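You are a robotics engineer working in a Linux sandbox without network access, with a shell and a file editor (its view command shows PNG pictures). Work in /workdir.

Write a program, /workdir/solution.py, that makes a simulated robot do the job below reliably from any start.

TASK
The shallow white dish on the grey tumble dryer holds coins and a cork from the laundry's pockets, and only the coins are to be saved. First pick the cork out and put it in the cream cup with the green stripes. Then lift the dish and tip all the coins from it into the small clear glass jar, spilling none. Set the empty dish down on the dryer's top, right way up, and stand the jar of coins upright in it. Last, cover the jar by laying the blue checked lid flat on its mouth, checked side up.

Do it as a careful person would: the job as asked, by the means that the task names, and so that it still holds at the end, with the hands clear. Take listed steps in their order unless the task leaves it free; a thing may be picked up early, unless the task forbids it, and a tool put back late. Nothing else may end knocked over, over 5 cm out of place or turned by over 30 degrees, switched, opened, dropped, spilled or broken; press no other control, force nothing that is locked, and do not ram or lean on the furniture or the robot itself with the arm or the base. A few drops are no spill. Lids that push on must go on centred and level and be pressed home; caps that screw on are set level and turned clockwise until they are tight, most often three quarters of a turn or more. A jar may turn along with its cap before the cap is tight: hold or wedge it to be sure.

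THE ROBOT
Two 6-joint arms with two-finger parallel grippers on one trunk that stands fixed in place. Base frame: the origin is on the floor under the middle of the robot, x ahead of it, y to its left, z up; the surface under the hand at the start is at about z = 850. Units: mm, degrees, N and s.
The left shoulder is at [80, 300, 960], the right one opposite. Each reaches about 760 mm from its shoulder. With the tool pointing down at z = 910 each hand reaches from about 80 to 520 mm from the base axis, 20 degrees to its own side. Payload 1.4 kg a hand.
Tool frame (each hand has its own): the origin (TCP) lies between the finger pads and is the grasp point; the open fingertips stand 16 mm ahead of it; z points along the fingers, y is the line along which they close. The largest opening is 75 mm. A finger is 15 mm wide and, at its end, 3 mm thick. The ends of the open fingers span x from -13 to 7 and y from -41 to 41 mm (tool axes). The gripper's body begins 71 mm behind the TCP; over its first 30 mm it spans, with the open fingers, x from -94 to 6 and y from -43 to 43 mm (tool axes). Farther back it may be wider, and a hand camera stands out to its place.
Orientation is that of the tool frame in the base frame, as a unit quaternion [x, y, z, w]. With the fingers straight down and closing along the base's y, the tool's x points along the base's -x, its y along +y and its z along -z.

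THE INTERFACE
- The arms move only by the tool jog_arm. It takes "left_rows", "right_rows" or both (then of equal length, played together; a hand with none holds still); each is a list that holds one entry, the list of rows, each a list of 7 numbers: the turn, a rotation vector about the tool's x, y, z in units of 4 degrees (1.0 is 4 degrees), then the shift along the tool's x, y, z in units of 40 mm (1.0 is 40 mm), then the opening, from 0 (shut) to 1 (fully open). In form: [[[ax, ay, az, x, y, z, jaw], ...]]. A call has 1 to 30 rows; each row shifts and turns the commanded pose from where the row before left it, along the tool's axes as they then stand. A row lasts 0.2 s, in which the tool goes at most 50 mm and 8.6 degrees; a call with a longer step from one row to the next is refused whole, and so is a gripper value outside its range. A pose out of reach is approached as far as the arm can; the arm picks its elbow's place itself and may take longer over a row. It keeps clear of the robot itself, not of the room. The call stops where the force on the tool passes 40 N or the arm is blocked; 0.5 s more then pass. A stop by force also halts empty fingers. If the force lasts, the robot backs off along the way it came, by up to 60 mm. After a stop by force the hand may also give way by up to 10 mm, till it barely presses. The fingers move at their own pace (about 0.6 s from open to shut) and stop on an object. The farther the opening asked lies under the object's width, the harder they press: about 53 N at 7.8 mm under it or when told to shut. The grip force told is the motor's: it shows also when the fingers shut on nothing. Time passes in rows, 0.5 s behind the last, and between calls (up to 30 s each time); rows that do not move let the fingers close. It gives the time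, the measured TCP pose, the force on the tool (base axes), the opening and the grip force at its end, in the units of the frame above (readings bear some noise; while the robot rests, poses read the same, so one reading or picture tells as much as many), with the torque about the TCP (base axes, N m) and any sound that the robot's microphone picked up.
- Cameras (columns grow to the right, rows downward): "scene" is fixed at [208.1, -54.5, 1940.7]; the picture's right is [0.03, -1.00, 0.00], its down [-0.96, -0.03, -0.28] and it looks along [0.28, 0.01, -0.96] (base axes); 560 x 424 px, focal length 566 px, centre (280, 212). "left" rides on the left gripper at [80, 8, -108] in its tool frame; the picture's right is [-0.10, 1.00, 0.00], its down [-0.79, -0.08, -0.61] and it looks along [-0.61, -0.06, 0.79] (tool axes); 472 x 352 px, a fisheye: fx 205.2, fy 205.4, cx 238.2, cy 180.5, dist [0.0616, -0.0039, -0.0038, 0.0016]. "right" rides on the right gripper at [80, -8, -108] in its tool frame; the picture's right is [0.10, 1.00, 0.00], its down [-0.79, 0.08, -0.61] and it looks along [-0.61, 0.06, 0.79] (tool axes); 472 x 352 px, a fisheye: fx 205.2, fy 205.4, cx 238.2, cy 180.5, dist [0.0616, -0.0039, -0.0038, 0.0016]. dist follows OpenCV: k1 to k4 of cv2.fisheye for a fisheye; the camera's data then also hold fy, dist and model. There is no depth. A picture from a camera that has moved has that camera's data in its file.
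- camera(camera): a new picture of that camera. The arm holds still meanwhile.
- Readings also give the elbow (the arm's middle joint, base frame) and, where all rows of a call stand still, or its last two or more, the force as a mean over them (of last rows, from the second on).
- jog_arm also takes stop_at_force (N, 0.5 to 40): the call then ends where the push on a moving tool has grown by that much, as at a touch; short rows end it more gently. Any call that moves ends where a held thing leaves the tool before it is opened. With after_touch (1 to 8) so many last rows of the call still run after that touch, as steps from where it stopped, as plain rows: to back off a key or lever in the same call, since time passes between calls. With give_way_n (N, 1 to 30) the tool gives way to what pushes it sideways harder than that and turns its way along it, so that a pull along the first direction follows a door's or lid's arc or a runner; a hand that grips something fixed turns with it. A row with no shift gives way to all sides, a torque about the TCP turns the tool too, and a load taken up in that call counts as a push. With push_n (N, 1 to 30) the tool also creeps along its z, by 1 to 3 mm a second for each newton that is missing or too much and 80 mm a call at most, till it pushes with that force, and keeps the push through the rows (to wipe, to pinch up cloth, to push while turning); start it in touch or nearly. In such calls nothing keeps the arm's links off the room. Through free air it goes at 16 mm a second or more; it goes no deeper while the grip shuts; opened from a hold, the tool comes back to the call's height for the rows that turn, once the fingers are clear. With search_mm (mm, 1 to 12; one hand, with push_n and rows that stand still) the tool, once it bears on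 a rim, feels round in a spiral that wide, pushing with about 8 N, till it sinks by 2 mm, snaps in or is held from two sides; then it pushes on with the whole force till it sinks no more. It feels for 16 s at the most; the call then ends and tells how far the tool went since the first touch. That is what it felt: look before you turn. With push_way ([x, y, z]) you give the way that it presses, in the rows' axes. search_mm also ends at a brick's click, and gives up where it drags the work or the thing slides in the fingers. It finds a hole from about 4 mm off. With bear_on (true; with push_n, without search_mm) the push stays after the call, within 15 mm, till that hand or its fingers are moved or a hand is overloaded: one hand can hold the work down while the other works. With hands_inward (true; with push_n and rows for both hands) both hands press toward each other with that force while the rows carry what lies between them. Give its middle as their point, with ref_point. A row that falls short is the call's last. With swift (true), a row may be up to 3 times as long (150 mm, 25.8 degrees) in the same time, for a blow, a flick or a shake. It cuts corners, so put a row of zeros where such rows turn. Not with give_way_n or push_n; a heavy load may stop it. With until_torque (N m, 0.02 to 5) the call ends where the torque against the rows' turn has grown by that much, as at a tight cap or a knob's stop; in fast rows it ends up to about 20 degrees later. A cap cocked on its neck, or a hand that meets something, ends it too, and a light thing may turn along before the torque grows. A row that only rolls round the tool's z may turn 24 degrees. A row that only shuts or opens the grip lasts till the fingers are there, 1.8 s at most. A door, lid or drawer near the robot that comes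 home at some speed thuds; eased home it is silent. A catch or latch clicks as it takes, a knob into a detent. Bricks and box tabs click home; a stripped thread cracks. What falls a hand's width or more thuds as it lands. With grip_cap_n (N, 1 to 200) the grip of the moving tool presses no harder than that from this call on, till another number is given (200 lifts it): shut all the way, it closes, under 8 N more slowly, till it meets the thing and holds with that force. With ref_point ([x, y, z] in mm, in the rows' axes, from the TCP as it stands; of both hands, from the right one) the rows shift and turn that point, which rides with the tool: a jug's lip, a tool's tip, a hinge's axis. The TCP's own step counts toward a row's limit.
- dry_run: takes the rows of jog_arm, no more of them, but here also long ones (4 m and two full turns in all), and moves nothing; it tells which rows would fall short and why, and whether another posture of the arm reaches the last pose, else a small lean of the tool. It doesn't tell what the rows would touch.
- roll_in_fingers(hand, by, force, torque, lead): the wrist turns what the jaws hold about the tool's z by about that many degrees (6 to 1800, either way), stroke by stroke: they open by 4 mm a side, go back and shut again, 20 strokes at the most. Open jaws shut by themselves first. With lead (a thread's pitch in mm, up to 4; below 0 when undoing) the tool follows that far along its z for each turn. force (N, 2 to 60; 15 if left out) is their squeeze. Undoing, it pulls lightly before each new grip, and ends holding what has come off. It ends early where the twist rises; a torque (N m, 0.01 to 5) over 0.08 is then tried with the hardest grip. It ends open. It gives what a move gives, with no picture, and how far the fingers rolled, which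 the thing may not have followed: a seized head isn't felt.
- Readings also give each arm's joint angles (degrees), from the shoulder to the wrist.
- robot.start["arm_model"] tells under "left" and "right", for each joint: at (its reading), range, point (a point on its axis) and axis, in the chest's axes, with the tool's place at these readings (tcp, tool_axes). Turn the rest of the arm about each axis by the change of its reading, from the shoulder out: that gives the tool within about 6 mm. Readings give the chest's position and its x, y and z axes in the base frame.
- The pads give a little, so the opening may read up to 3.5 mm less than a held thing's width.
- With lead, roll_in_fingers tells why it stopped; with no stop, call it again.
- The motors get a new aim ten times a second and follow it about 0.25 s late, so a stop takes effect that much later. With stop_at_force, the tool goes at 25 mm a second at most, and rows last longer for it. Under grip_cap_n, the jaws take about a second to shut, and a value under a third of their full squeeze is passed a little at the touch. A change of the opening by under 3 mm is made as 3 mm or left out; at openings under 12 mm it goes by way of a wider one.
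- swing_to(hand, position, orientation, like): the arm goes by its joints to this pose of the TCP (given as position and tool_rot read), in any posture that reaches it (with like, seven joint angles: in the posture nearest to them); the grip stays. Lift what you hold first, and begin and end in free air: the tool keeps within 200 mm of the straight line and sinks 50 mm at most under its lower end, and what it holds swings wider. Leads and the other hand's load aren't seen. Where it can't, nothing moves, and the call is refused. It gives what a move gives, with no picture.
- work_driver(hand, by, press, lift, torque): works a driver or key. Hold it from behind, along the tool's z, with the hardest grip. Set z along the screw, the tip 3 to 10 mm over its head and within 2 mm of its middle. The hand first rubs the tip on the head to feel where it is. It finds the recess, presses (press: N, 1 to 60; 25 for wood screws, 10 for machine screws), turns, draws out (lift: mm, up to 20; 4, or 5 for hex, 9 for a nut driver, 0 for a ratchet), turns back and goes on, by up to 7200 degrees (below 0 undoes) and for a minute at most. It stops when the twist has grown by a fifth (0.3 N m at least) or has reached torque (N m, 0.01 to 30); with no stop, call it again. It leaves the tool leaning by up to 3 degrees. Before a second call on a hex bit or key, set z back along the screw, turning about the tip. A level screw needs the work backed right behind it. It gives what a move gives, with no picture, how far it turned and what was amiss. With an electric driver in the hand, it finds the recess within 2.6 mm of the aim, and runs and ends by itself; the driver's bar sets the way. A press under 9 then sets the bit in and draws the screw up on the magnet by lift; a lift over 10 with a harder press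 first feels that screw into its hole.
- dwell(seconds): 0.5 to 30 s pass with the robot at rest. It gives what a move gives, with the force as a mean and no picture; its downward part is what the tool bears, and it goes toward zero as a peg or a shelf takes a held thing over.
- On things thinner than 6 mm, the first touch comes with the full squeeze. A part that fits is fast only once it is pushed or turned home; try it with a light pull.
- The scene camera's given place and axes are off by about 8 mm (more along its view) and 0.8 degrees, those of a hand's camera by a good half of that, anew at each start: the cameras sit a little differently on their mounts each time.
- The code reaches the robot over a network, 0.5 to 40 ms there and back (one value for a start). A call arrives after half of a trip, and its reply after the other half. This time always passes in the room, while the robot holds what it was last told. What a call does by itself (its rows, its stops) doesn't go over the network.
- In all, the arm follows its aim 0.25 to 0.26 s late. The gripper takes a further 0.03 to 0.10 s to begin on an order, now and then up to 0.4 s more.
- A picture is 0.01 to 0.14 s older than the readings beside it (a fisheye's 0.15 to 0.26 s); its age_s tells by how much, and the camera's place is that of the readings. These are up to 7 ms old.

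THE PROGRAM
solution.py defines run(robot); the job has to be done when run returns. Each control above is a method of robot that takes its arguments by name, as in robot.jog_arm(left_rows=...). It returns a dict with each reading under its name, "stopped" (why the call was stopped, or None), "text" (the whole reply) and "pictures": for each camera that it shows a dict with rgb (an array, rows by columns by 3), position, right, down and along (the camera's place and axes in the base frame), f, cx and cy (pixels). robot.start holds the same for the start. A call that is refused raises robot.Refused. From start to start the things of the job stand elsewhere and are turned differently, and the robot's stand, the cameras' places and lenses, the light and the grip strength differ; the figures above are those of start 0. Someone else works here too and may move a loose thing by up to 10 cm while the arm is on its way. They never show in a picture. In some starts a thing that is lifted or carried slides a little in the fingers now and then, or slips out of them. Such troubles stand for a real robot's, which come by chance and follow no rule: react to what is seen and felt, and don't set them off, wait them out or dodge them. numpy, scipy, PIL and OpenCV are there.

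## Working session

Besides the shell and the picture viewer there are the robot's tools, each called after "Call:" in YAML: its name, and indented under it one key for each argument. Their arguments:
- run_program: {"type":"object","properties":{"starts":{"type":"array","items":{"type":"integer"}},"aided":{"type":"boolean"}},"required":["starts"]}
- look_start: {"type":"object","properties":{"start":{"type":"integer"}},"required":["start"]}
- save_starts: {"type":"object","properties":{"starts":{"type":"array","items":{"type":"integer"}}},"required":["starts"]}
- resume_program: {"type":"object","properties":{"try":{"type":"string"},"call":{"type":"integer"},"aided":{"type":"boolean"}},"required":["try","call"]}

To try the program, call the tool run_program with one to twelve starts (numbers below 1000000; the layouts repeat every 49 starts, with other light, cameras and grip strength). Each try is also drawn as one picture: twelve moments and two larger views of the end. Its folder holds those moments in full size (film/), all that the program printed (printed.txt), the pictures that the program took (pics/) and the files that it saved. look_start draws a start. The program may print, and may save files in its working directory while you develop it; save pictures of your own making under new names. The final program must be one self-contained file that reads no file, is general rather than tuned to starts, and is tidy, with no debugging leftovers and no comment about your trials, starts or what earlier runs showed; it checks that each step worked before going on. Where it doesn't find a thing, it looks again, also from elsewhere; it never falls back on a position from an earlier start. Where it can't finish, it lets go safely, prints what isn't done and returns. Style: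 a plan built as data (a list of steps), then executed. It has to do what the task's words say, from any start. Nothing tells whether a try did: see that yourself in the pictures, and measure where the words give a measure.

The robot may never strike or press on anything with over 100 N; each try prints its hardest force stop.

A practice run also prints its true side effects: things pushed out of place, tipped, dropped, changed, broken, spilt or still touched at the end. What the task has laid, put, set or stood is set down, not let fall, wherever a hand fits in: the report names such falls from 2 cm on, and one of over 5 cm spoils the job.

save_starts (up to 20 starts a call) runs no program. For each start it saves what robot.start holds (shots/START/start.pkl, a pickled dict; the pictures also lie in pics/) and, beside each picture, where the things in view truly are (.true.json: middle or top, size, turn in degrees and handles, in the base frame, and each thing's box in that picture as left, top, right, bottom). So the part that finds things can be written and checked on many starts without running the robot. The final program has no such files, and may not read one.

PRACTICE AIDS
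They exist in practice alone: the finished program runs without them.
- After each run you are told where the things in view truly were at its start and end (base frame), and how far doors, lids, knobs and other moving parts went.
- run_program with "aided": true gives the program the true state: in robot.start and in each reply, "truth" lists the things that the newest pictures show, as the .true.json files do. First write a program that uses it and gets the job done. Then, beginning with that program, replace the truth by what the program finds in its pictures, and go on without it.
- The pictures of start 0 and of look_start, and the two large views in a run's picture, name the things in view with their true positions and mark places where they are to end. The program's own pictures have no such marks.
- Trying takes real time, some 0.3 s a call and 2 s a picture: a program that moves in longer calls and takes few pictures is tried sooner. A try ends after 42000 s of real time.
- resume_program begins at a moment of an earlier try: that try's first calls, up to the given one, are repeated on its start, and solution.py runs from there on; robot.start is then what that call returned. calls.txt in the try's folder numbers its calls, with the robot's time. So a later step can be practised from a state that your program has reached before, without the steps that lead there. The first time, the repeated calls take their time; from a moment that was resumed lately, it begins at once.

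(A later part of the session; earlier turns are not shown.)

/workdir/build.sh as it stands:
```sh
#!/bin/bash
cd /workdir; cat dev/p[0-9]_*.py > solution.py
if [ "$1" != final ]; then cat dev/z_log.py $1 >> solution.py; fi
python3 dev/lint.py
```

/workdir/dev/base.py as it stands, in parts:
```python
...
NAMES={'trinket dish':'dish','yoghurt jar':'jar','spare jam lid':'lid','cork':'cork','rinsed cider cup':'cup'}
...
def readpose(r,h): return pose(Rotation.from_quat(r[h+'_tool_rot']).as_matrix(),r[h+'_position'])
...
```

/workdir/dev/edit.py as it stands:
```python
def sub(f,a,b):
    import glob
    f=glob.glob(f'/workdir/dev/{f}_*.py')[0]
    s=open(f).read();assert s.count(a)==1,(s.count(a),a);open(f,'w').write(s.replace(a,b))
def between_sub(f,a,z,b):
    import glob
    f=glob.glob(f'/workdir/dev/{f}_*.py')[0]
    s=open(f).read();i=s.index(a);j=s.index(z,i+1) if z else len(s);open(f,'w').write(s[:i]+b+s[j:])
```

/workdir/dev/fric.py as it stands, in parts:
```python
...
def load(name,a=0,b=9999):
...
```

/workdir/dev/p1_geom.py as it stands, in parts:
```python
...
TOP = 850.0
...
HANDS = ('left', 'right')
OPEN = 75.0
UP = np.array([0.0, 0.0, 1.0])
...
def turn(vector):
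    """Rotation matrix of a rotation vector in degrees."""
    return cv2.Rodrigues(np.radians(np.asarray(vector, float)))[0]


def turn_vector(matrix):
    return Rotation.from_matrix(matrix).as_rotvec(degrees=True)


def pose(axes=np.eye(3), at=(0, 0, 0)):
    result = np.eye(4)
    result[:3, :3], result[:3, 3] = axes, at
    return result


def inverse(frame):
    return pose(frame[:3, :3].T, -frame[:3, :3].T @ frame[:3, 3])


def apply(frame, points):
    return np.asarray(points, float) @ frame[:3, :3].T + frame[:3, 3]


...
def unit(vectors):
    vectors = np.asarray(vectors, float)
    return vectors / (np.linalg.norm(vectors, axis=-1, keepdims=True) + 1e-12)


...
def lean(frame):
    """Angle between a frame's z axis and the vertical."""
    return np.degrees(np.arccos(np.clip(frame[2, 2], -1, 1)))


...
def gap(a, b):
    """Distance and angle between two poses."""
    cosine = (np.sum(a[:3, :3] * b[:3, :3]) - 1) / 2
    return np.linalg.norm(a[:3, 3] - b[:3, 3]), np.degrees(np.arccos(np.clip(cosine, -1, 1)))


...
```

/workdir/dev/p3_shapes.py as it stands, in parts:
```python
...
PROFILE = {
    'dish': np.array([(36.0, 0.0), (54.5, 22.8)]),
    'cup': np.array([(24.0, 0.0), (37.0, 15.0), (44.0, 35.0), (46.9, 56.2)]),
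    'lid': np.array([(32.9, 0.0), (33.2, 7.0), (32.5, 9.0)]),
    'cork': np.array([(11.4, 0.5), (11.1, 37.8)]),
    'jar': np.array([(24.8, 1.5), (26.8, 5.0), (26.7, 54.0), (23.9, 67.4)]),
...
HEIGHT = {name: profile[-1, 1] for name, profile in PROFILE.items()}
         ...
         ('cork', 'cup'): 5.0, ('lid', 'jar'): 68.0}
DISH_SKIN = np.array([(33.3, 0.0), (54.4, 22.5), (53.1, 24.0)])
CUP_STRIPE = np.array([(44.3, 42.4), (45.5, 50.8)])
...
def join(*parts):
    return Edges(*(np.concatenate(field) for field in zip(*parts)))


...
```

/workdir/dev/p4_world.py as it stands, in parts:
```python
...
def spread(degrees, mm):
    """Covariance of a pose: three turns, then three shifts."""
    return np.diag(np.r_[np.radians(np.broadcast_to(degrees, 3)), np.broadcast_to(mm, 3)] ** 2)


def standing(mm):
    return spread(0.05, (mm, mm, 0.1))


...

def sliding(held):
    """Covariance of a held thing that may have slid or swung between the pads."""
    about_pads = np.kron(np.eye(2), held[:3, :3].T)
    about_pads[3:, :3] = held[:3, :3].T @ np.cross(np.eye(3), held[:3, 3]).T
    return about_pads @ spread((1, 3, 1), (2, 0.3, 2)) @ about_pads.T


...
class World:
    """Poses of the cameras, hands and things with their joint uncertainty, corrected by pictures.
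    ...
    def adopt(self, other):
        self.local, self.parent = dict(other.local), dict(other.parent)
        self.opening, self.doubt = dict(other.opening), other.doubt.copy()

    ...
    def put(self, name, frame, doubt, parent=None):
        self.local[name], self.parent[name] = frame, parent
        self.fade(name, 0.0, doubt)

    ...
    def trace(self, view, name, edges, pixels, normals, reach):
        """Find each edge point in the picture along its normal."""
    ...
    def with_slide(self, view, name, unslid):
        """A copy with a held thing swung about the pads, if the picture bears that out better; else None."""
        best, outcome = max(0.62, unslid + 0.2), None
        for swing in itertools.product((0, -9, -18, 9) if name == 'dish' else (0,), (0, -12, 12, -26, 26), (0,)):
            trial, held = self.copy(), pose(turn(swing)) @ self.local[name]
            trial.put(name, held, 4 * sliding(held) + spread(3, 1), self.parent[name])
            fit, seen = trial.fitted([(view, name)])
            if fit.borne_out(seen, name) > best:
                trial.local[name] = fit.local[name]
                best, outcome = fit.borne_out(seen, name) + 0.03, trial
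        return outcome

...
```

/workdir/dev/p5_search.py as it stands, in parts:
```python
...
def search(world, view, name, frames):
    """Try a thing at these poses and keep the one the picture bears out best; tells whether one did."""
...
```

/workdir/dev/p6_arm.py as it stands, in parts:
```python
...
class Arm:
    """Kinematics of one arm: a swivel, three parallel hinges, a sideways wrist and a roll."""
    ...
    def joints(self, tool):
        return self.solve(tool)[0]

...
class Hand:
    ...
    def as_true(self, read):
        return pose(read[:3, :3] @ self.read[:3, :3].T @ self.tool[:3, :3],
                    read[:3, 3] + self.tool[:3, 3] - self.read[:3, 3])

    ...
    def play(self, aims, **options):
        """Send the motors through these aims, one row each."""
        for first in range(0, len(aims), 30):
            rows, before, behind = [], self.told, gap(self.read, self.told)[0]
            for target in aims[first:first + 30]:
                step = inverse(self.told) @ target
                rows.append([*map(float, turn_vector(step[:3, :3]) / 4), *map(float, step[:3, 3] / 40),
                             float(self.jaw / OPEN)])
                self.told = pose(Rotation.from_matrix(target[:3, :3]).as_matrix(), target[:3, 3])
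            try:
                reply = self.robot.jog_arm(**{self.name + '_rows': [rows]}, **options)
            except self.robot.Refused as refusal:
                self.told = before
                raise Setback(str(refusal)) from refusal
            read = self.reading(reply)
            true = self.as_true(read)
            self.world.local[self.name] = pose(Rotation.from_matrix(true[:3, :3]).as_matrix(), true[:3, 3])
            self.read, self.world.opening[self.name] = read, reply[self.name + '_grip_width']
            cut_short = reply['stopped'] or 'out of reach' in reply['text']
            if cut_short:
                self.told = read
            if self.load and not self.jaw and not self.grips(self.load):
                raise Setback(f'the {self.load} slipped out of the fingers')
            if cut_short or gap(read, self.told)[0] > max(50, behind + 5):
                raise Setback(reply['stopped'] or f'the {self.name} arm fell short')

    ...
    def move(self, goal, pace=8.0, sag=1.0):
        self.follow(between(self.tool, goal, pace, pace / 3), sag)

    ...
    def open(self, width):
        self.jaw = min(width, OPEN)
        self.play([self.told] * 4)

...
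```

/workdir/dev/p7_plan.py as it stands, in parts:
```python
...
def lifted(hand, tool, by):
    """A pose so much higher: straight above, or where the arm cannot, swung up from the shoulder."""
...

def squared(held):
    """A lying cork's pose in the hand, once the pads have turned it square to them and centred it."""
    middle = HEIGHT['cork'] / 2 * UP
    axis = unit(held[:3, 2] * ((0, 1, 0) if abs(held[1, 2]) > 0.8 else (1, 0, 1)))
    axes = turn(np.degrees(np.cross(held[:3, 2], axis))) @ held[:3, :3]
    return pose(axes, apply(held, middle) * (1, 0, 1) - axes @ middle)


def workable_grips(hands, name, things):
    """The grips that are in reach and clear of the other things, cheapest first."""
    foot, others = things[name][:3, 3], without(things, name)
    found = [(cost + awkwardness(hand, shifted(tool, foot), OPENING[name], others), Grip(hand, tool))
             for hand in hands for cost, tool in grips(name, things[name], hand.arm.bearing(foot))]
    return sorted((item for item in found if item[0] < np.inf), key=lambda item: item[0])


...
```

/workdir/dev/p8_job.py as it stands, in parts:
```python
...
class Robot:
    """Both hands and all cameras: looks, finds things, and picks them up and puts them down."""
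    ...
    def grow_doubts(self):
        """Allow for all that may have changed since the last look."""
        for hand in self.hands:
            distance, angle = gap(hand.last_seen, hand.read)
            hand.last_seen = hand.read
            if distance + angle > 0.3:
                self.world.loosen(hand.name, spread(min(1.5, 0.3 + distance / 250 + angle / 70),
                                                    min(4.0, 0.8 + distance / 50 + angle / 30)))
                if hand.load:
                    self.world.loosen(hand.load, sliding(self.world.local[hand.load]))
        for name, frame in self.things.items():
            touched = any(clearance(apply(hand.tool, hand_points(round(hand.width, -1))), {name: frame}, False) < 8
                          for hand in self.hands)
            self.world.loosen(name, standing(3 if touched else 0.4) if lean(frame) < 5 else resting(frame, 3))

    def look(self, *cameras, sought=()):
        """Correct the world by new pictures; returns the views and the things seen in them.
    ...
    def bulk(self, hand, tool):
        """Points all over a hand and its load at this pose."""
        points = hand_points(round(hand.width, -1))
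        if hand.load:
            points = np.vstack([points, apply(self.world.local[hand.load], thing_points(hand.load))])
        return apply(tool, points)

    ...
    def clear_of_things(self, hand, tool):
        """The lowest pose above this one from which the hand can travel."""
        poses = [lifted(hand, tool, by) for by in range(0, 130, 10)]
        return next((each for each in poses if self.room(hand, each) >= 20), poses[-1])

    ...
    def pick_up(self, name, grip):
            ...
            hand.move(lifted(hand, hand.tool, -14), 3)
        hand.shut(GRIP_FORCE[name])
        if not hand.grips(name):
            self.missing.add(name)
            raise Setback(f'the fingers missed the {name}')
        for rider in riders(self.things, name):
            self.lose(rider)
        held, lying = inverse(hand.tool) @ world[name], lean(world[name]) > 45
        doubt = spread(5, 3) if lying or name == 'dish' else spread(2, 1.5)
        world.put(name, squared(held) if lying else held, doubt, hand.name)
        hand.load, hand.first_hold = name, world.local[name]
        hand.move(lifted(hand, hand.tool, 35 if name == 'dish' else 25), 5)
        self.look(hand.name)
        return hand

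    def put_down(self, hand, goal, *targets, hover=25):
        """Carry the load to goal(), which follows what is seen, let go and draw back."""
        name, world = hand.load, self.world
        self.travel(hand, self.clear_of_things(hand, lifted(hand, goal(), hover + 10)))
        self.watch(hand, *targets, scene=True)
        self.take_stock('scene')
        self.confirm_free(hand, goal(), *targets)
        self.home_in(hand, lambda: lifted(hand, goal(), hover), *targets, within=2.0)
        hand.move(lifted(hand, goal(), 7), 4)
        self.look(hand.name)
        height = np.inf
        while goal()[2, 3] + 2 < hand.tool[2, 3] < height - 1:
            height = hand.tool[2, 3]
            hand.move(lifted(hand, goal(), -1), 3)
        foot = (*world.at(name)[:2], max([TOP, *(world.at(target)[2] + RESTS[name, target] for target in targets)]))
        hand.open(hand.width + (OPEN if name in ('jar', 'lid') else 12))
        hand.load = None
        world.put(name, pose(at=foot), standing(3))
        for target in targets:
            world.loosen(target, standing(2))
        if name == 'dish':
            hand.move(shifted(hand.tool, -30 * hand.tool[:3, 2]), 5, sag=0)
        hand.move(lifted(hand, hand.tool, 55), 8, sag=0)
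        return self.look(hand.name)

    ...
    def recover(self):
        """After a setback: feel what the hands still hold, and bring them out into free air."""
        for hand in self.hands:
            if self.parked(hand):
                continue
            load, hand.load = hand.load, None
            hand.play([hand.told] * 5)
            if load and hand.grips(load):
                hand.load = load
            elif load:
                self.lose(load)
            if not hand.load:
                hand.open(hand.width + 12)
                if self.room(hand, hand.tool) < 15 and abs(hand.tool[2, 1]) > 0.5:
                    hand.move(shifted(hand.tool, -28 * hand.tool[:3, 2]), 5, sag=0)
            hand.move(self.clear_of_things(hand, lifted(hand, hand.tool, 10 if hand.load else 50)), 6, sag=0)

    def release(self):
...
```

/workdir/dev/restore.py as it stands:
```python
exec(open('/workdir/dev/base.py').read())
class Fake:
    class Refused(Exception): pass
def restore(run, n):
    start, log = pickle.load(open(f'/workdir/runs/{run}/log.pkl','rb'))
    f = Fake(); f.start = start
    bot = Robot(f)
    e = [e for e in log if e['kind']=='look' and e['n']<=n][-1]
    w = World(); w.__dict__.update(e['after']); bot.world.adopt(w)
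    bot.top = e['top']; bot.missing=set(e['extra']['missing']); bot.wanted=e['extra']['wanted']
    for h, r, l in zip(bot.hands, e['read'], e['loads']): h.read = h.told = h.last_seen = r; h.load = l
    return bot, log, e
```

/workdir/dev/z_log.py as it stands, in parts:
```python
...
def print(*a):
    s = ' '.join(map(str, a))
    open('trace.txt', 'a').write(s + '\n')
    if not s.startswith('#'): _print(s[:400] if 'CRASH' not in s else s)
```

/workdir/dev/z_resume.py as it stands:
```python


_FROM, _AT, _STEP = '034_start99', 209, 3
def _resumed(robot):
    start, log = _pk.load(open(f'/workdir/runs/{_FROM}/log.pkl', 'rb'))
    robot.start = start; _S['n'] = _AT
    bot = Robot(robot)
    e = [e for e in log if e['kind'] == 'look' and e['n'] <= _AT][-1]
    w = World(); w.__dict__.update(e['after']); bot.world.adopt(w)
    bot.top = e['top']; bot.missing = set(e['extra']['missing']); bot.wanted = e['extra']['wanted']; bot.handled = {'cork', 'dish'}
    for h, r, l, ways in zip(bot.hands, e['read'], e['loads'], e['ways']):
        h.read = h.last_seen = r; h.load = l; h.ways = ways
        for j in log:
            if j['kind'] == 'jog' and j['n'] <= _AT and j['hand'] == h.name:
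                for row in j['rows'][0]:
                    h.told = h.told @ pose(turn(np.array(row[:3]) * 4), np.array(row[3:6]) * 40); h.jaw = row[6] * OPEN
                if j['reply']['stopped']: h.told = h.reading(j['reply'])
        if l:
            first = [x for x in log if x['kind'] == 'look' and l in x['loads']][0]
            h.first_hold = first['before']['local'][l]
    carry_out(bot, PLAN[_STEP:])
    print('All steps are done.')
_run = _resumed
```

Call:
resume_program:
  try: "034_start99"
  call: 209
  aided: true

```text
start 99: the program ran to its end; ended at 585 s after 211 calls; force stops 0; side effects: yog jar tipped; picture: runs/036_start99/film.png
truly, at the start (base frame, mm): cork middle [692.0, -152.0, 878.0], turned -90.0 degrees; rinsed cider cup middle [792.0, 71.0, 879.0], turned -134.0 degrees; trinket dish middle [680.0, -170.0, 862.0], turned -90.0 degrees; yoghurt jar middle [610.0, 66.0, 884.0], turned -80.0 degrees; coin middle [674.0, -184.0, 863.0], turned -170.0 degrees; coin middle [696.0, -186.0, 861.0], turned -51.0 degrees; tumble dryer top top [585.0, 0.0, 850.0], turned -90.0 degrees; spare jam lid middle [718.0, 240.0, 855.0], turned 116.0 degrees; tumble dryer water tank middle [368.0, 188.0, 768.0], slid to 0.0 (shut 0.0, open 200.0); tumble dryer program dial middle [286.0, 5.0, 776.0], turned to 0.0 degrees (shut 0.0, open 315.0); guest towel middle [570.0, 650.0, 861.0], its own corners [[354.0, 776.0, 853.0], [355.0, 768.0, 859.0], [352.0, 763.0, 864.0], [370.0, 770.0, 870.0]], 26% lying open
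truly, at the end (base frame, mm): cork middle [796.0, 82.0, 874.0], turned -73.0 degrees; rinsed cider cup middle [792.0, 71.0, 879.0], turned -134.0 degrees; trinket dish middle [502.0, 177.0, 862.0], turned -56.0 degrees; yoghurt jar middle [517.0, 211.0, 897.0], turned -83.0 degrees; coin middle [512.0, 195.0, 871.0], turned 156.0 degrees; coin middle [520.0, 195.0, 874.0], turned -42.0 degrees; coin middle [509.0, 210.0, 875.0], turned 38.0 degrees; tumble dryer top top [585.0, 0.0, 850.0], turned -90.0 degrees; spare jam lid middle [718.0, 240.0, 855.0], turned 116.0 degrees; tumble dryer water tank middle [368.0, 188.0, 768.0], slid to 0.0 (shut 0.0, open 200.0); guest towel middle [570.0, 650.0, 861.0], its own corners [[354.0, 776.0, 853.0], [355.0, 768.0, 859.0], [352.0, 763.0, 864.0], [370.0, 770.0, 870.0]], 26% lying open; tumble dryer start button middle [294.0, -255.0, 760.0], slid to -0.0 (shut 0.0, open 2.0); tumble dryer program dial middle [286.0, 5.0, 776.0], turned to 0.0 degrees (shut 0.0, open 315.0)
truly, parts that move: tumble dryer water tank slides from 0 (shut) to 200 (open) mm: 0 at the start, 0 to 0 on the way, 0 at the end; tumble dryer program dial turns from 0 (shut) to 315 (open) degrees: 0 at the start, 0 to 0 on the way, 0 at the end; tumble dryer start button slides from 0 (shut) to 2 (open) mm: -0 at the start, -0 to -0 on the way, -0 at the end; tumble dryer power button slides from 0 (shut) to 2 (open) mm: -0 at the start, -0 to -0 on the way, -0 at the end; washing machine program dial turns from 0 (shut) to 315 (open) degrees: 0 at the start, 0 to 0 on the way, 0 at the end; washing machine soap drawer slides from 0 (shut) to 200 (open) mm: 0 at the start, 0 to 0 on the way, 0 at the end
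  !! #278 succeeds>stack>stand>put_down>open ["left hand out of reach, approached as far as the arm can: row 1 (row 1: the arm can't take that pose from this posture; short by 0.0 mm and 3.0 degrees)"]
  !! setback #278 succeeds>stack>stand>put_down>open: ('the left arm fell short',)
Setback: the left arm fell short.
  !! setback #312 succeeds>stack>survey: ('the jar was not found',)
Setback: the jar was not found.
  !! setback #328 succeeds>stack>take>pick_up: ('the jar is not where it was',)
Setback: the jar is not where it was.
  !! setback #351 succeeds>stack>take>pick_up: ('the jar is not where it was',)
Setback: the jar is not where it was.
  !! setback #385 succeeds>stack>take>pick_up: ('the fingers missed the jar',)
Setback: the fingers missed the jar.
  !! setback #420 succeeds>stack>take>pick_up: ('the fingers missed the jar',)
Setback: the fingers missed the jar.
!! CRASH Traceback (most recent call last):
  File "solution.py", line 1862, in run
    try: _run(robot)
         ~~~~^^^^^^^
  File "solution.py", line 1892, in _resumed
    carry_out(bot, PLAN[_STEP:])
    ~~~~~~~~~^^^^^^^^^^^^^^^^^^^
  File "solution.py", line 1795, in carry_out
    raise Unfinished(step)
<run_path>.Unfinished: Step(words='stand the jar in the dish', act=functools.partial(<function stack at 0x7f30c6455e40>, 'jar', 'dish'), check=functools.partial(<function stacked at 0x7f30c6456020>, 'jar', 'dish', 12))
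```

```bash
cd /workdir && sed -n '1,/#29[0-9] /p' runs/036_start99/trace.txt | cut -c1-215 | sed 's/succeeds>//' | grep -v "take_stock"; cat > /tmp/a.py <<'EOF'
exec(open('/workdir/dev/restore.py').read())
np.set_printoptions(precision=1, suppress=True, linewidth=200)
start,log=pickle.load(open('/workdir/runs/036_start99/log.pkl','rb'))
arm=Arm(start['arm_model']['left'],start['chest position']); print(arm.limits.T)
for e in log:
    if e['kind']=='jog' and 258<=e['n']<=286:
        r=e['reply']; print(e['n'], e['where'][-24:], len(e['rows'][0]), r['left_grip_width'], r['left_position'], r['left_wrist_force'], np.delete(r['left_joint angles'],2)[2:4], [(t['centre'], t['tilt']) for t in r.get('truth') or [] if t['name']=='yoghurt jar'])
EOF
python3 /tmp/a.py
```

```text
#214 280.6s set_dish_down>set_aside>put_down r:dish0.93 s:dish1.00 s:cup1.00 r:lid0.98 s:lid1.00 s:jar0.81 | dp [ -4.3  -5.4 -10.5] dr [-1.8  1.9 -5.6] w 11.2 dish[-5 -3 -3]t14/15 jar[-4 -4 -1] lid[-6 -5 -1
#222 285.8s set_dish_down>set_aside>put_down>home_in r:dish0.90 r:lid1.00 | dp [ -4.1  -5.2 -10.1] dr [-1.9  2.  -5.7] w 11.2 dish[-6 -4 -3]t11/12 jar[-4 -4 -1] lid[-6 -5 -1]
#225 288.0s set_dish_down>set_aside>put_down r:dish0.94 r:lid0.96 | dp [-4.2 -5.  -9.7] dr [-1.8  1.9 -5.6] w 11.2 dish[-7 -3 -3]t11/11 jar[-4 -4 -1] lid[-6 -5 -1]
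#235 299.0s set_dish_down>set_aside>put_down r:dish1.00 r:lid1.00 | dp [-2.6 -4.8 -7.5] dr [-2.2  2.4 -5.5] w 23.1 dish[-7 -5 -1] jar[-4 -4 -1] lid[-5 -5 -1]
#244 313.0s stack>take>pick_up l:cup0.64 l:lid1.00 l:jar0.76 | dp [ -4.2   4.  -11.2] dr [0.7 2.6 0.4] w 74.9 dish[-6 -5 -1] jar[-5 -4 -1] lid[-6 -4 -1]
#250 317.5s stack>take>pick_up>home_in l:cup0.70 l:lid1.00 l:jar0.52 | dp [ -5.1   3.5 -10.6] dr [0.6 2.6 0.3] w 74.9 dish[-6 -5 -1] jar[-5 -4 -1] lid[-6 -4 -1]
#253 320.8s stack>take>pick_up>home_in l:cup0.69 l:lid1.00 l:jar0.68 | dp [ -6.6   2.9 -10. ] dr [0.4 2.6 0.5] w 74.9 dish[-6 -5 -1] jar[-1 -6 -1] lid[-6 -4 -1]
#256 322.6s stack>take>pick_up>home_in l:cup0.57 l:lid1.00 l:jar0.52 | dp [-6.3  2.3 -9.8] dr [0.4 2.5 0.4] w 74.9 dish[-6 -5 -1] jar[-3 -7 -1] lid[-6 -4 -1]
#260 327.9s stack>take>pick_up l:lid0.98 l:jar0.70 | dp [-6.9  2.  -9.8] dr [0.4 2.7 0.2] w 52.1 dish[-6 -5 -1] jar[  3 -10  -6]t2/1 lid[-6 -4 -1]
#264 333.5s stack>stand>put_down l:dish0.95 s:dish1.00 l:cup0.57 s:cup1.00 l:lid0.98 s:lid1.00 l:jar0.74 | dp [-7.4 -0.3 -8.6] dr [1.1 2.6 0.5] w 52.1 dish[-6 -5 -1] jar[-2 -6 -8]t3/4 lid[-6 -4 -1]
#268 336.0s stack>stand>put_down>home_in l:dish0.98 l:cup0.59 l:lid0.96 l:jar0.63 | dp [-7.6 -0.6 -9.1] dr [1.  2.5 0.7] w 52.1 dish[-6 -5 -1] jar[-1 -6 -8]t4/1 lid[-6 -4 -1]
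#273 340.7s stack>stand>put_down l:dish1.00 l:cup0.58 l:lid0.96 l:jar0.85 | dp [-7.2 -0.5 -8.8] dr [0.9 2.5 0.7] w 52.1 dish[-6 -5 -1] jar[-5 -5 -1]t12/4 lid[-6 -5 -1]
  !! #278 stack>stand>put_down>open ["left hand out of reach, approached as far as the arm can: row 1 (row 1: the arm can't take that pose from this posture; short by 0.0 mm and 3.0 degrees)"]
  !! setback #278 stack>stand>put_down>open: ('the left arm fell short',)
Setback: the left arm fell short.
[[-148.  -88.    2.  -88.    2. -118.]
 [ 173.  118.  175.   88.  178.  118.]]
258 >stack>take>pick_up>move 5 52.1 [608.1, 57.3, 920.2] [2.1, 0.6, -0.9] [37.1 48.7] [([607.0, 66.0, 903.0], 1)]
259 k>take>pick_up>move>rest 1 52.1 [608.7, 58.3, 919.9] [-4.0, 2.2, -0.7] [37.1 48.8] [([607.0, 66.0, 903.0], 1)]
261 ck>stand>put_down>travel 19 52.1 [492.4, 173.3, 949.3] [0.7, -0.8, -1.2] [93.7 34. ] [([490.0, 177.0, 934.0], 4)]
262 and>put_down>travel>rest 1 52.1 [492.4, 173.3, 949.4] [2.7, -1.4, -0.9] [93.7 34. ] [([490.0, 177.0, 934.0], 4)]
266 down>home_in>settle>move 2 52.1 [498.0, 175.5, 939.8] [7.9, -3.0, 0.0] [98.4 27.1] [([496.0, 179.0, 924.0], 1)]
267 home_in>settle>move>rest 1 52.1 [498.0, 175.4, 939.6] [4.2, -1.9, -0.8] [98.5 27. ] [([496.0, 179.0, 924.0], 1)]
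269 down>home_in>settle>move 4 52.1 [496.8, 174.9, 940.6] [4.1, -1.8, -0.3] [103.1  21.6] [([496.0, 178.0, 924.0], 3)]
270 home_in>settle>move>rest 1 52.1 [496.8, 174.9, 940.5] [3.7, -1.7, -1.4] [103.1  21.6] [([496.0, 178.0, 924.0], 3)]
271 tack>stand>put_down>move 5 52.1 [496.6, 176.5, 922.6] [-0.4, -1.1, 0.9] [106.9  16.7] [([496.0, 180.0, 907.0], 4)]
272 stand>put_down>move>rest 1 52.1 [496.6, 176.5, 922.5] [-0.6, 0.0, 0.5] [106.9  16.7] [([496.0, 180.0, 907.0], 4)]
274 tack>stand>put_down>move 13 51.8 [504.3, 173.2, 915.8] [3.0, -1.5, 0.8] [122.2  -8.5] [([506.0, 177.0, 897.0], 17)]
275 stand>put_down>move>rest 1 51.8 [504.3, 173.2, 915.7] [2.7, -0.7, 0.3] [122.2  -8.5] [([506.0, 177.0, 897.0], 17)]
276 tack>stand>put_down>move 4 51.8 [504.3, 172.4, 914.9] [-1.8, 0.6, 4.2] [122.5  -9.2] [([507.0, 177.0, 897.0], 17)]
277 stand>put_down>move>rest 1 51.8 [504.3, 172.4, 914.9] [-1.2, 0.0, 3.9] [122.5  -9.3] [([507.0, 177.0, 897.0], 17)]
278 tack>stand>put_down>open 4 74.5 [504.9, 172.6, 915.7] [0.7, 0.1, 0.3] [122.5  -9.3] [([512.0, 175.0, 895.0], 9)]
279 succeeds>recover 5 74.5 [504.8, 172.6, 915.7] [0.3, -0.7, 0.9] [122.5  -9.3] [([512.0, 175.0, 895.0], 9)]
280 succeeds>recover>open 4 74.5 [504.8, 172.6, 915.6] [-0.6, 0.4, -0.2] [122.5  -9.3] [([512.0, 175.0, 895.0], 9)]
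281 succeeds>recover>move 9 74.5 [494.7, 174.6, 947.6] [-2.1, 0.6, -3.1] [121.2  -2.8] [([512.0, 175.0, 895.0], 9)]
282 cceeds>recover>move>rest 1 74.5 [494.8, 174.8, 947.7] [-1.0, 0.3, -2.3] [121.2  -2.8] [([512.0, 175.0, 895.0], 9)]
285 >clear_hands>park>travel 15 74.5 [303.7, 512.6, 986.9] [1.7, -0.9, -1.5] [106.3  51. ] [([517.0, 211.0, 897.0], 52)]
286 r_hands>park>travel>rest 1 74.5 [303.7, 512.6, 986.9] [1.0, 0.2, -0.6] [106.3  51. ] [([517.0, 211.0, 897.0], 52)]
```

```bash
cd /workdir && O=1 python3 dev/pics.py 036_start99 hand 2 3 jar,170,200 253 256 260 264 268 273 >/dev/null; cat > dev/t_jarlean.py <<'EOF'
import glob,re
rows=[]
for f in sorted(glob.glob('/workdir/runs/0[23]*/trace.txt')):
    L=[(int(a),int(b)) for l in open(f) if 'take_stock' not in l for a,b in re.findall(r'jar\[[^]]*\]t(\d+)/(\d+)',l)]
    if L and (max(abs(a-b) for a,b in L)>3 or max(b for a,b in L)>6 or L[-1][1]>3): print(f.split('/')[3],' '.join(f'{a}/{b}' for a,b in L))
    rows.append(L)
print(sum(map(bool,rows)))
EOF
python3 dev/t_jarlean.py; cat > /tmp/a.py <<'EOF'
exec(open('/workdir/dev/restore.py').read())
np.set_printoptions(precision=1, suppress=True, linewidth=200)
start,log=pickle.load(open('/workdir/runs/036_start99/log.pkl','rb'))
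_,log0=pickle.load(open('/workdir/runs/034_start99/log.pkl','rb'))
arm=Arm(start['arm_model']['left'],start['chest position'])
told=readpose(start,'left')
for j in [x for x in log0 if x['n']<=209]+log:
    if j['kind']=='jog' and j['hand']=='left' and j['n']<=278:
        for row in j['rows'][0]: told=told@pose(turn(np.array(row[:3])*4),np.array(row[3:6])*40)
        if j['n'] in (256,259,272,275,276,277,278): print(j['n'],arm.joints(told),np.delete(j['reply']['left_joint angles'],2),np.round(gap(told,readpose(j['reply'],'left')),1), 'pitch',np.degrees(np.arcsin(-told[2,2])).round(), [l for l in j['reply'].keys() if 0])
EOF
python3 /tmp/a.py; grep -h "out of reach" runs/0[23]*/trace.txt | cut -c1-260 | tail -8
```

```text
020_start16 4/1 7/2 2/4 1/6
021_start2 10/2 2/8 0/7 0/6
021_start23 1/1 3/1 0/4 0/4
022_start26 1/1 5/1 3/3 2/2 1/2
022_start27 1/1 5/0 2/4 0/6
022_start50 1/1 3/0 1/3 0/4
022_start54 1/1 1/1 3/0 1/3 2/4
026_start63 5/1 1/3 0/3 1/3
026_start75 0/1 3/2 6/2 2/2 2/4
028_start67 12/1 3/11 1/13 13/12
029_start70 2/1 1/1 4/0 2/4 2/2
034_start103 2/1 9/1 1/8 1/8
034_start108 1/1 1/1 11/1 2/11 0/12
036_start99 2/1 3/4 4/1 12/4
62
259 [-23.8  58.1  36.3  48.9  90.3  -0.9] [23.9 57.8 37.1 48.8 90.6  0.8] [2.4 0.5] pitch 53.0 []
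272 [-15.8  16.1 106.7  15.7  90.4  -0.8] [ 15.9  15.6 106.9  16.7  90.4   0.6] [4.2 0.7] pitch 49.0 []
275 [-16.   11.4 122.7  -9.1  90.8  -2.4] [ 16.1  11.9 122.2  -8.5  91.    2.3] [1.5 0.5] pitch 35.0 []
276 [-16.   12.9 123.3  -8.   90.5  -2.4] [ 16.2  12.  122.5  -9.2  91.    2.4] [18.5  3. ] pitch 38.0 []
277 [-16.   12.9 123.3  -8.   90.5  -2.4] [ 16.2  12.  122.5  -9.3  91.    2.4] [18.5  3. ] pitch 38.0 []
278 [-16.   12.9 123.3  -8.   90.5  -2.4] [ 16.1  11.9 122.5  -9.3  91.    2.3] [19.5  3.2] pitch 38.0 []
  !! #229 set_dish_down>set_aside>put_down>open ["left hand out of reach, approached as far as the arm can: row 1 (row 1: the arm can't take that pose from this posture; short by 0.0 mm and 3.0 degrees)"]
  !! #92 succeeds>tip_coins>travel ['right hand out of reach, approached as far as the arm can: row 1 (row 1: the arm would meet the other arm; short by 4.0 mm and 0.0 degrees)']
  !! #278 succeeds>stack>stand>put_down>open ["left hand out of reach, approached as far as the arm can: row 1 (row 1: the arm can't take that pose from this posture; short by 0.0 mm and 3.0 degrees)"]
```

View /tmp/m.png

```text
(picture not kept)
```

```bash
cd /workdir && cat > dev/t_swing.py <<'EOF'
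exec(open('/workdir/dev/restore.py').read())
np.set_printoptions(precision=0, suppress=True, linewidth=200)
INV={v:k for k,v in NAMES.items()}
tot=Counter()
for r in sorted(glob.glob('/workdir/runs/0[123]*')):
    try: start,log=pickle.load(open(r+'/log.pkl','rb'))
    except Exception: continue
    for name in ('jar','lid','cork'):
        first=None; out=[]
        for e in log:
            if e.get('kind')!='look' or 'loads' not in e: continue
            if name not in e['loads']: first=None; continue
            t=[t for t in e['truth'] or [] if t['name']==INV[name]]
            if not t: continue
            t=t[0]; R=e['read'][e['loads'].index(name)]
            if first is None:
                h=HANDS[e['loads'].index(name)]
                j=[j for j in log if j['kind']=='jog' and j['n']<e['n'] and j['where'].endswith('shut')]
                if not j: break
                t0=[t for t in j[-1]['reply'].get('truth') or [] if t['name']==INV[name]]
                if not t0 or t0[0]['tilt']>30: break
                first=readpose(j[-1]['reply'],h); c0=apply(inverse(first),t0[0]['centre']); tot[name]+=1
            pred=lean(R@inverse(first)); out.append((t['tilt']-pred,(t['centre']-apply(R,c0))[2]))
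        out=np.array(out)
        if len(out) and (np.abs(out[:,0]).max()>(4 if name=='jar' else 9) or np.abs(out[:,1]).max()>8): print(r[14:],name,'tilt',out[:,0],'dz',out[:,1])
print(tot)
EOF
timeout 500 python3 dev/t_swing.py | sort -k2,2 -s | cut -c1-170; cat > /tmp/a.py <<'EOF'
exec(open('/workdir/dev/restore.py').read())
for run in ('034_start99','036_start99'):
    start,log=pickle.load(open(f'/workdir/runs/{run}/log.pkl','rb'))
    print([(j['n'],j['reply']['left_position']) for j in log if j['kind']=='jog' and j['hand']=='left' and j['where'].endswith('park>travel>rest') and j['n']<330])
EOF
python3 /tmp/a.py
```

```text
Counter({'cork': 99, 'jar': 80, 'lid': 77})
013_start1 cork tilt [-0.  3.  3.  0.  0. -0. -0. -0. -0.  0. -1.] dz [ 0.  1.  1. -1.  1. -1. -8. -9. -9. -6. -9.]
016_start5 cork tilt [ 0. -0. -0. -0.  2. -1. -1.  2. -1. -1. -0. -1.] dz [ -2. -10.  -9.  -9.  13. -12. -12.   4.  -9.  -9.  -7.  -8.]
018_start11 cork tilt [-0. -0. -4. -4. -4. -3. -4. -4. -3. -4. -3. -4. -4. -5. -3. -4.] dz [ -1.  -7.  -9.  -9. -11.  -9.  -9.  -9. -12. -12. -11. -11. -11.  -8.  -8.  -8
018_start12 cork tilt [-0. -2. -2. -2. -2. -2. -2.] dz [ -1. -13. -13. -13. -13. -13. -12.]
018_start9 cork tilt [-1. -1. -1. -1. -2. -1.] dz [ 1. 16. 16. 16. 16. 16.]
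020_start12 cork tilt [-1. -2. -2. -2. -3. -3.] dz [ -1. -13. -14. -14. -14. -13.]
021_start23 cork tilt [-0. -2. -2.  1.  1.  1.  1.] dz [ -0.  -9.  -8. -15. -15. -15. -12.]
022_start29 cork tilt [ 0. -1. -1. -1. -1. -1.] dz [ -1.  -8. -10. -10.  -8.  -9.]
022_start50 cork tilt [-0.  2.  2. -1. -1.  1. -0. -1. -1. -1. -1.  0.] dz [-1.  1.  1.  1.  2. -1. -7. -7. -7. -8. -9. -7.]
022_start54 cork tilt [-0. -0. -0. -0. -1. -0.] dz [-2. -7. -9. -9. -8. -7.]
026_start61 cork tilt [-0. -2. -2. -2. -3. -3.] dz [ -1. -12. -12. -12. -14. -12.]
026_start78 cork tilt [-0. -1. -1. -1. -2. -1.] dz [ -2. -11. -11. -11. -11. -11.]
030_start74 cork tilt [ 0. -2. -2. -2. -2. -3.] dz [ -1. -14. -16. -16. -15. -13.]
031_start74 cork tilt [ 1. -4. -4. -4. -4. -4. -4. -4.] dz [ -1. -12. -13. -13. -13. -13. -13. -12.]
032_start74 cork tilt [ 1. -1. -2. -2. -3. -2.] dz [ -1. -14. -15. -15. -17. -15.]
033_start107 cork tilt [0. 2. 1. 1. 1. 1.] dz [ 1. 10.  9.  9.  8.  8.]
033_start110 cork tilt [ 0. -2. -2. -2. -3. -2.] dz [ -1. -12. -14. -14. -13. -13.]
034_start103 cork tilt [ 1.  0. -1. -1.  1.  1.] dz [ -1.  -7. -10.  -9.  -8.  -8.]
029_start71 jar tilt [ 0.  1.  1.  1.  1.  1.  0.  0. -1. -1. -1. -1. -1. -1. -0. -0. -1. -1. -1. -1. -1. -1. -3. -3. -2. -2. -2.] dz [ -1. -40. -40. -41. -41. -41. -39. 
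016_start7 lid tilt [-0.  4.  4.  4. -2.] dz [  0. -15. -15. -10. -11.]
[(7, [312.4, 511.6, 999.2]), (109, [312.6, 510.5, 1001.8])]
[(286, [303.7, 512.6, 986.9]), (292, [303.1, 513.5, 982.1]), (302, [303.3, 514.8, 983.9]), (312, [304.2, 514.2, 981.6]), (319, [302.2, 514.9, 982.7])]
```

```bash
cd /workdir && grep -l "out of reach" runs/*/trace.txt; cat > /tmp/a.py <<'EOF'
exec(open('/workdir/dev/restore.py').read())
import re
np.set_printoptions(precision=1, suppress=True, linewidth=200)
for f in sorted(glob.glob('/workdir/runs/0[23]*/trace.txt')):
    notes=[(int(m.group(1)),m.group(2)) for l in open(f) for m in [re.search(r'#(\d+) .*?(left|right) hand out of reach',l)] if m]
    if not notes: continue
    run=f.split('/')[3]
    start,log=pickle.load(open(f'/workdir/runs/{run}/log.pkl','rb'))
    if run.startswith('036'): log=[x for x in pickle.load(open('/workdir/runs/034_start99/log.pkl','rb'))[1] if x['n']<=209]+log
    n0,h=notes[0]; told=readpose(start,h); out=[]
    for j in log:
        if j['kind']=='jog' and j['hand']==h:
            for row in j['rows'][0]: told=told@pose(turn(np.array(row[:3])*4),np.array(row[3:6])*40)
            rd=readpose(j['reply'],h)
            if j['reply']['stopped']: told=rd
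            if j['where'].endswith('park>travel>rest') or abs(j['n']-n0)<=1: out.append((j['n'],j['where'][-16:],told[:3,3]-rd[:3,3],turn_vector(told[:3,:3]@rd[:3,:3].T),j['reply']['stopped']))
    print(run,notes); k=[o[0] for o in out].index(n0)
    for o in out[max(0,k-2):k+4]: print('  ',*o)
EOF
python3 /tmp/a.py
```

```text
runs/016_start26/trace.txt
runs/018_start12/trace.txt
runs/028_start66/trace.txt
runs/031_start101/trace.txt
runs/036_start99/trace.txt
028_start66 [(229, 'left')]
   103 park>travel>rest [-3.7 -1.8 -0.2] [-0.3 -0.1  0.1] None
   228 t_down>move>rest [ -3.4   6.8 -19.2] [2.6 1.7 0.2] None
   229 de>put_down>open [ -4.3   7.8 -21.6] [3.2 2.  0.3] None
   230 recover [ -4.3   7.8 -21.5] [3.2 2.  0.3] None
   240 park>travel>rest [-1.2 -5.5 33.4] [2.7 2.  0.3] None
031_start101 [(92, 'right')]
   14 park>travel>rest [ 0.2 -2.2  0.5] [ 0.1  0.1 -0.2] None
   91 tip_coins>travel [2.8 0.2 7.6] [ 0.1 -2.2 -0.4] None
   92 tip_coins>travel [ -1.8   0.9 -17.4] [-2.7 -1.8 -0.6] None
   93 succeeds>recover [ -1.7   0.8 -17.5] [-2.7 -1.8 -0.6] None
   190 park>travel>rest [-7.3  5.7 10.7] [-2.8 -0.  -0.3] None
   222 park>travel>rest [-8.4  3.5 10.3] [-3.   0.3 -0. ] None
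036_start99 [(278, 'left')]
   109 park>travel>rest [-2.  -0.  -0.1] [-0.3 -0.1  0.4] None
   277 t_down>move>rest [ -8.4   2.4 -16.3] [ 0.5  3.  -0.1] None
   278 nd>put_down>open [ -9.    2.2 -17.1] [ 0.5  3.1 -0.1] None
   279 succeeds>recover [ -8.9   2.2 -17.1] [ 0.5  3.1 -0.1] None
   286 park>travel>rest [ 6.2  1.5 14.8] [ 0.7  2.4 -0.3] None
   292 park>travel>rest [ 6.5  2.1 11.8] [ 0.5  3.1 -0.1] None
```

```bash
cd /workdir && cat > /tmp/e.py <<'EOF'
exec(open('/workdir/dev/edit.py').read())
sub('p4', '''def sliding(held):
    """Covariance of a held thing that may have slid or swung between the pads."""''',
'''def sliding(name, held):
    """Covariance of a held thing that may have slid or swung between the pads."""''')
sub('p4', "about_pads @ spread((1, 3, 1), (2, 0.3, 2)) @ about_pads.T", "about_pads @ spread(SWING[name] * np.array([1, 3, 1]), (2, 0.3, 2)) @ about_pads.T")
sub('p4', '''        for swing in itertools.product((0, -9, -18, 9) if name == 'dish' else (0,), (0, -12, 12, -26, 26), (0,)):
''', '''        droops = (0, -9, -18, 9) if name == 'dish' else (0,)
        for swing in itertools.product(droops, (0,) if name == 'jar' else (0, -12, 12, -26, 26), (0,)):
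''')
sub('p4', "4 * sliding(held) + spread(3, 1)", "4 * sliding(name, held) + spread(3 * SWING[name], 1)")
sub('p3', "DISH_SKIN = ", "# How freely a thing swings between the pads; the jar hangs plumb under them.\nSWING = {**dict.fromkeys(PROFILE, 1.0), 'jar': 0.15}\nDISH_SKIN = ")
sub('p8', "sliding(self.world.local[hand.load])", "sliding(hand.load, self.world.local[hand.load])")
sub('p8', "else spread(2, 1.5)", "else spread(2 * SWING[name], 1.5)")
sub('p6', '''            cut_short = reply['stopped'] or 'out of reach' in reply['text']
            if cut_short:
                self.told = read
''', '''            strained = 'out of reach' in reply['text']
            cut_short = reply['stopped'] or (strained and max(gap(before, self.told)) > 0.01)
            if cut_short or strained:
                self.told = pose(read[:3, :3], (read if cut_short else self.told)[:3, 3])
''')
sub('p6', '''"""Send the motors through these aims, one row each."""''', '''"""Send the motors through these aims, one row each; what they cannot reach of an aim, they drop."""''')
sub('p8', '''        hand.open(hand.width + (OPEN if name in ('jar', 'lid') else 12))
        hand.load = None
        world.put(name, pose(at=foot), standing(3))
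''', '''        world.put(name, pose(at=foot), standing(3))
        hand.load = None
        hand.open(hand.width + (OPEN if name in ('jar', 'lid') else 12))
''')
sub('p8', '''            hand.move(self.clear_of_things(hand, lifted(hand, hand.tool, 10 if hand.load else 50)), 6, sag=0)
''', '''            rise = 10 if hand.load else max(30, TOP + 100 - self.bulk(hand, hand.tool)[:, 2].min())
            hand.move(self.clear_of_things(hand, lifted(hand, hand.tool, rise)), 6, sag=0)
''')
sub('p8', "and bring them out into free air.", "and raise them over anything they may have lost.")
EOF
python3 /tmp/e.py && ./build.sh dev/z_resume.py; cat > dev/t_rejar.py <<'EOF'
exec(open('/workdir/dev/restore.py').read())
np.set_printoptions(precision=0, suppress=True, linewidth=200)
E=[]
for r in sorted(glob.glob('/workdir/runs/0[23]*'))[int(sys.argv[1])::2]:
    try: start,log=pickle.load(open(r+'/log.pkl','rb'))
    except Exception: continue
    es=[e for e in log if e.get('kind')=='look' and 'jar' in e.get('loads',[])]
    if not es or '029_' in r: continue
    i=[k for k,e in enumerate(log) if e is es[0]][0]; es=list(itertools.takewhile(lambda e:'jar' in e['loads'],[e for e in log[i:] if e['kind']=='look']))
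    f=Fake(); f.start=start; bot=Robot(f); w=World(); w.__dict__.update(es[0]['before'])
    d=np.eye(len(bot.world.doubt)); n=len(w.doubt); d[:n,:n]=w.doubt; w.doubt=d; bot.world.adopt(w); W=bot.world
    W.put('jar',W.local['jar'],spread(2*SWING['jar'],1.5),W.parent['jar']); out=None
    for k,e in enumerate(es):
        for h,rd,ls,l in zip(bot.hands,e['read'],e['last_seen'],e['loads']):
            if k: W.local[h.name]=h.as_true(rd)
            h.read,h.last_seen,h.load=rd,ls,l
        W.opening=dict(e['before']['opening']); P=dict(zip(e['cams'],e['pics'])); f.camera=lambda camera:{'pictures':P}
        bot.look(*e['cams']); T={NAMES.get(t['name']):t for t in e['truth'] or []}
        if 'jar' in T and 'dish' in T:
            o=World(); o.__dict__.update(e['after'])
            rel=lambda w:(apply(w['jar'],(0,0,34))-T['jar']['centre'])-(apply(w['dish'],(0,0,12))-T['dish']['centre'])
            out=(r[14:],lean(W['jar']),lean(o['jar']),T['jar']['tilt'],rel(W),rel(o))
    if out: E.append(out)
for o in E:
    if abs(o[1]-o[3])>2.5 or abs(o[2]-o[3])>4 or np.abs(o[4]).max()>5: print(o[0],'new %.0f old %.0f true %d'%o[1:4],o[4],o[5])
print(len(E),'lean err new/old',np.mean([abs(o[1]-o[3]) for o in E]).round(1),np.mean([abs(o[2]-o[3]) for o in E]).round(1),'rms new',np.sqrt(np.mean([o[4]**2 for o in E],0)).round(1).tolist(),'old',np.sqrt(np.mean([o[5]**2 for o in E],0)).round(1).tolist())
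EOF
(OMP_NUM_THREADS=1 timeout 550 python3 dev/t_rejar.py 0 > /tmp/r0 2>&1 &  OMP_NUM_THREADS=1 timeout 550 python3 dev/t_rejar.py 1 > /tmp/r1 2>&1; wait); cat /tmp/r0 /tmp/r1
```

```text
020_start15 new 1 old 1 true 1 [-3. -1. -6.] [-0. -0. -3.]
021_start2 new 6 old 0 true 6 [-3.  1. -0.] [ 2. -1. -0.]
034_start108 new 13 old 0 true 12 [-0.  0.  0.] [-7. -2.  8.]
035_start99 new 2 old 1 true 2 [  4.  -3. -11.] [-1.  0. -5.]
29 lean err new/old 0.5 1.7 rms new [1.4, 1.2, 2.4] old [1.9, 1.2, 2.1]
020_start16 new 5 old 1 true 6 [-3.  1.  0.] [-1.  0. -2.]
022_start27 new 6 old 0 true 6 [-0.  1.  2.] [ 1. -0.  4.]
034_start103 new 8 old 1 true 8 [ 5. -3. -3.] [-2.  1. -3.]
036_start99 new 4 old 12 true 4 [  8.  -2. -10.] [ 1. -0. -1.]
28 lean err new/old 0.4 1.8 rms new [2.2, 1.1, 2.4] old [1.5, 1.1, 1.9]
```

```bash
cd /workdir && cat > /tmp/e.py <<'EOF'
exec(open('/workdir/dev/edit.py').read())
sub('p4', '''    """Covariance of a held thing that may have slid or swung between the pads."""
''', '''    """Covariance of a held thing that may have slid or swung between the pads; the jar can only sink."""
    if name == 'jar':
        return spread(0.3, (0.3, 0.3, 2))
''')
sub('p4', "spread(SWING[name] * np.array([1, 3, 1]), (2, 0.3, 2))", "spread((1, 3, 1), (2, 0.3, 2))")
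sub('p4', "spread(3 * SWING[name], 1)", "spread(3, 1) * (name != 'jar')")
sub('p3', "# How freely a thing swings between the pads; the jar hangs plumb under them.\nSWING = {**dict.fromkeys(PROFILE, 1.0), 'jar': 0.15}\n", "")
between_sub('p7', 'def squared(held):', 'def workable_grips', '''def squared(name, held):
    """A cylinder's pose in the hand, once the pads have turned it square to them and centred it."""
    middle = HEIGHT[name] / 2 * UP
    axis = unit(held[:3, 2] * ((0, 1, 0) if abs(held[1, 2]) > 0.8 else (1, 0, 1)))
    axes = turn(np.degrees(np.cross(held[:3, 2], axis))) @ held[:3, :3]
    return pose(axes, apply(held, middle) * (1, 0, 1) - axes @ middle)


''')
sub('p8', '''        doubt = spread(5, 3) if lying or name == 'dish' else spread(2 * SWING[name], 1.5)
        world.put(name, squared(held) if lying else held, doubt, hand.name)
''', '''        doubt = (5, 3) if lying else {'dish': (5, 3), 'jar': (0.4, 0.6)}.get(name, (2, 1.5))
        world.put(name, squared(name, held) if lying or name == 'jar' else held, spread(*doubt), hand.name)
''')
EOF
python3 /tmp/e.py && ./build.sh dev/z_resume.py; grep -n -A12 "^def squared" dev/p7_plan.py | tail -6; sed -i "s/W.put('jar',W.local\['jar'\],spread(2\*SWING\['jar'\],1.5)/W.put('jar',squared('jar',W.local['jar']),spread(0.4,0.6)/" dev/t_rejar.py
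(OMP_NUM_THREADS=1 timeout 550 python3 dev/t_rejar.py 0 > /tmp/r0 2>&1 &  OMP_NUM_THREADS=1 timeout 550 python3 dev/t_rejar.py 1 > /tmp/r1 2>&1; wait); cat /tmp/r0 /tmp/r1
```

```text
130-
131-def workable_grips(hands, name, things):
132-    """The grips that are in reach and clear of the other things, cheapest first."""
133-    foot, others = things[name][:3, 3], without(things, name)
134-    found = [(cost + awkwardness(hand, shifted(tool, foot), OPENING[name], others), Grip(hand, tool))
135-             for hand in hands for cost, tool in grips(name, things[name], hand.arm.bearing(foot))]
021_start2 new 7 old 0 true 6 [ 1. -2.  1.] [ 2. -1. -0.]
034_start108 new 13 old 0 true 12 [-0. -0.  1.] [-7. -2.  8.]
035_start99 new 2 old 1 true 2 [ 5. -3. -7.] [-1.  0. -5.]
29 lean err new/old 0.4 1.7 rms new [1.2, 1.1, 1.7] old [1.9, 1.2, 2.1]
020_start16 new 6 old 1 true 6 [ 1. -1. -4.] [-1.  0. -2.]
022_start27 new 6 old 0 true 6 [5. 1. 2.] [ 1. -0.  4.]
022_start50 new 4 old 0 true 4 [-1. -1. -7.] [-2.  0. -2.]
026_start68 new 2 old 0 true 1 [  5.  -2. -11.] [-2.  1. -0.]
034_start103 new 8 old 1 true 8 [ 4. -3. -2.] [-2.  1. -3.]
036_start99 new 3 old 12 true 4 [ 1.  0. -0.] [ 1. -0. -1.]
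28 lean err new/old 0.3 1.8 rms new [1.8, 1.1, 2.9] old [1.5, 1.1, 1.9]
```

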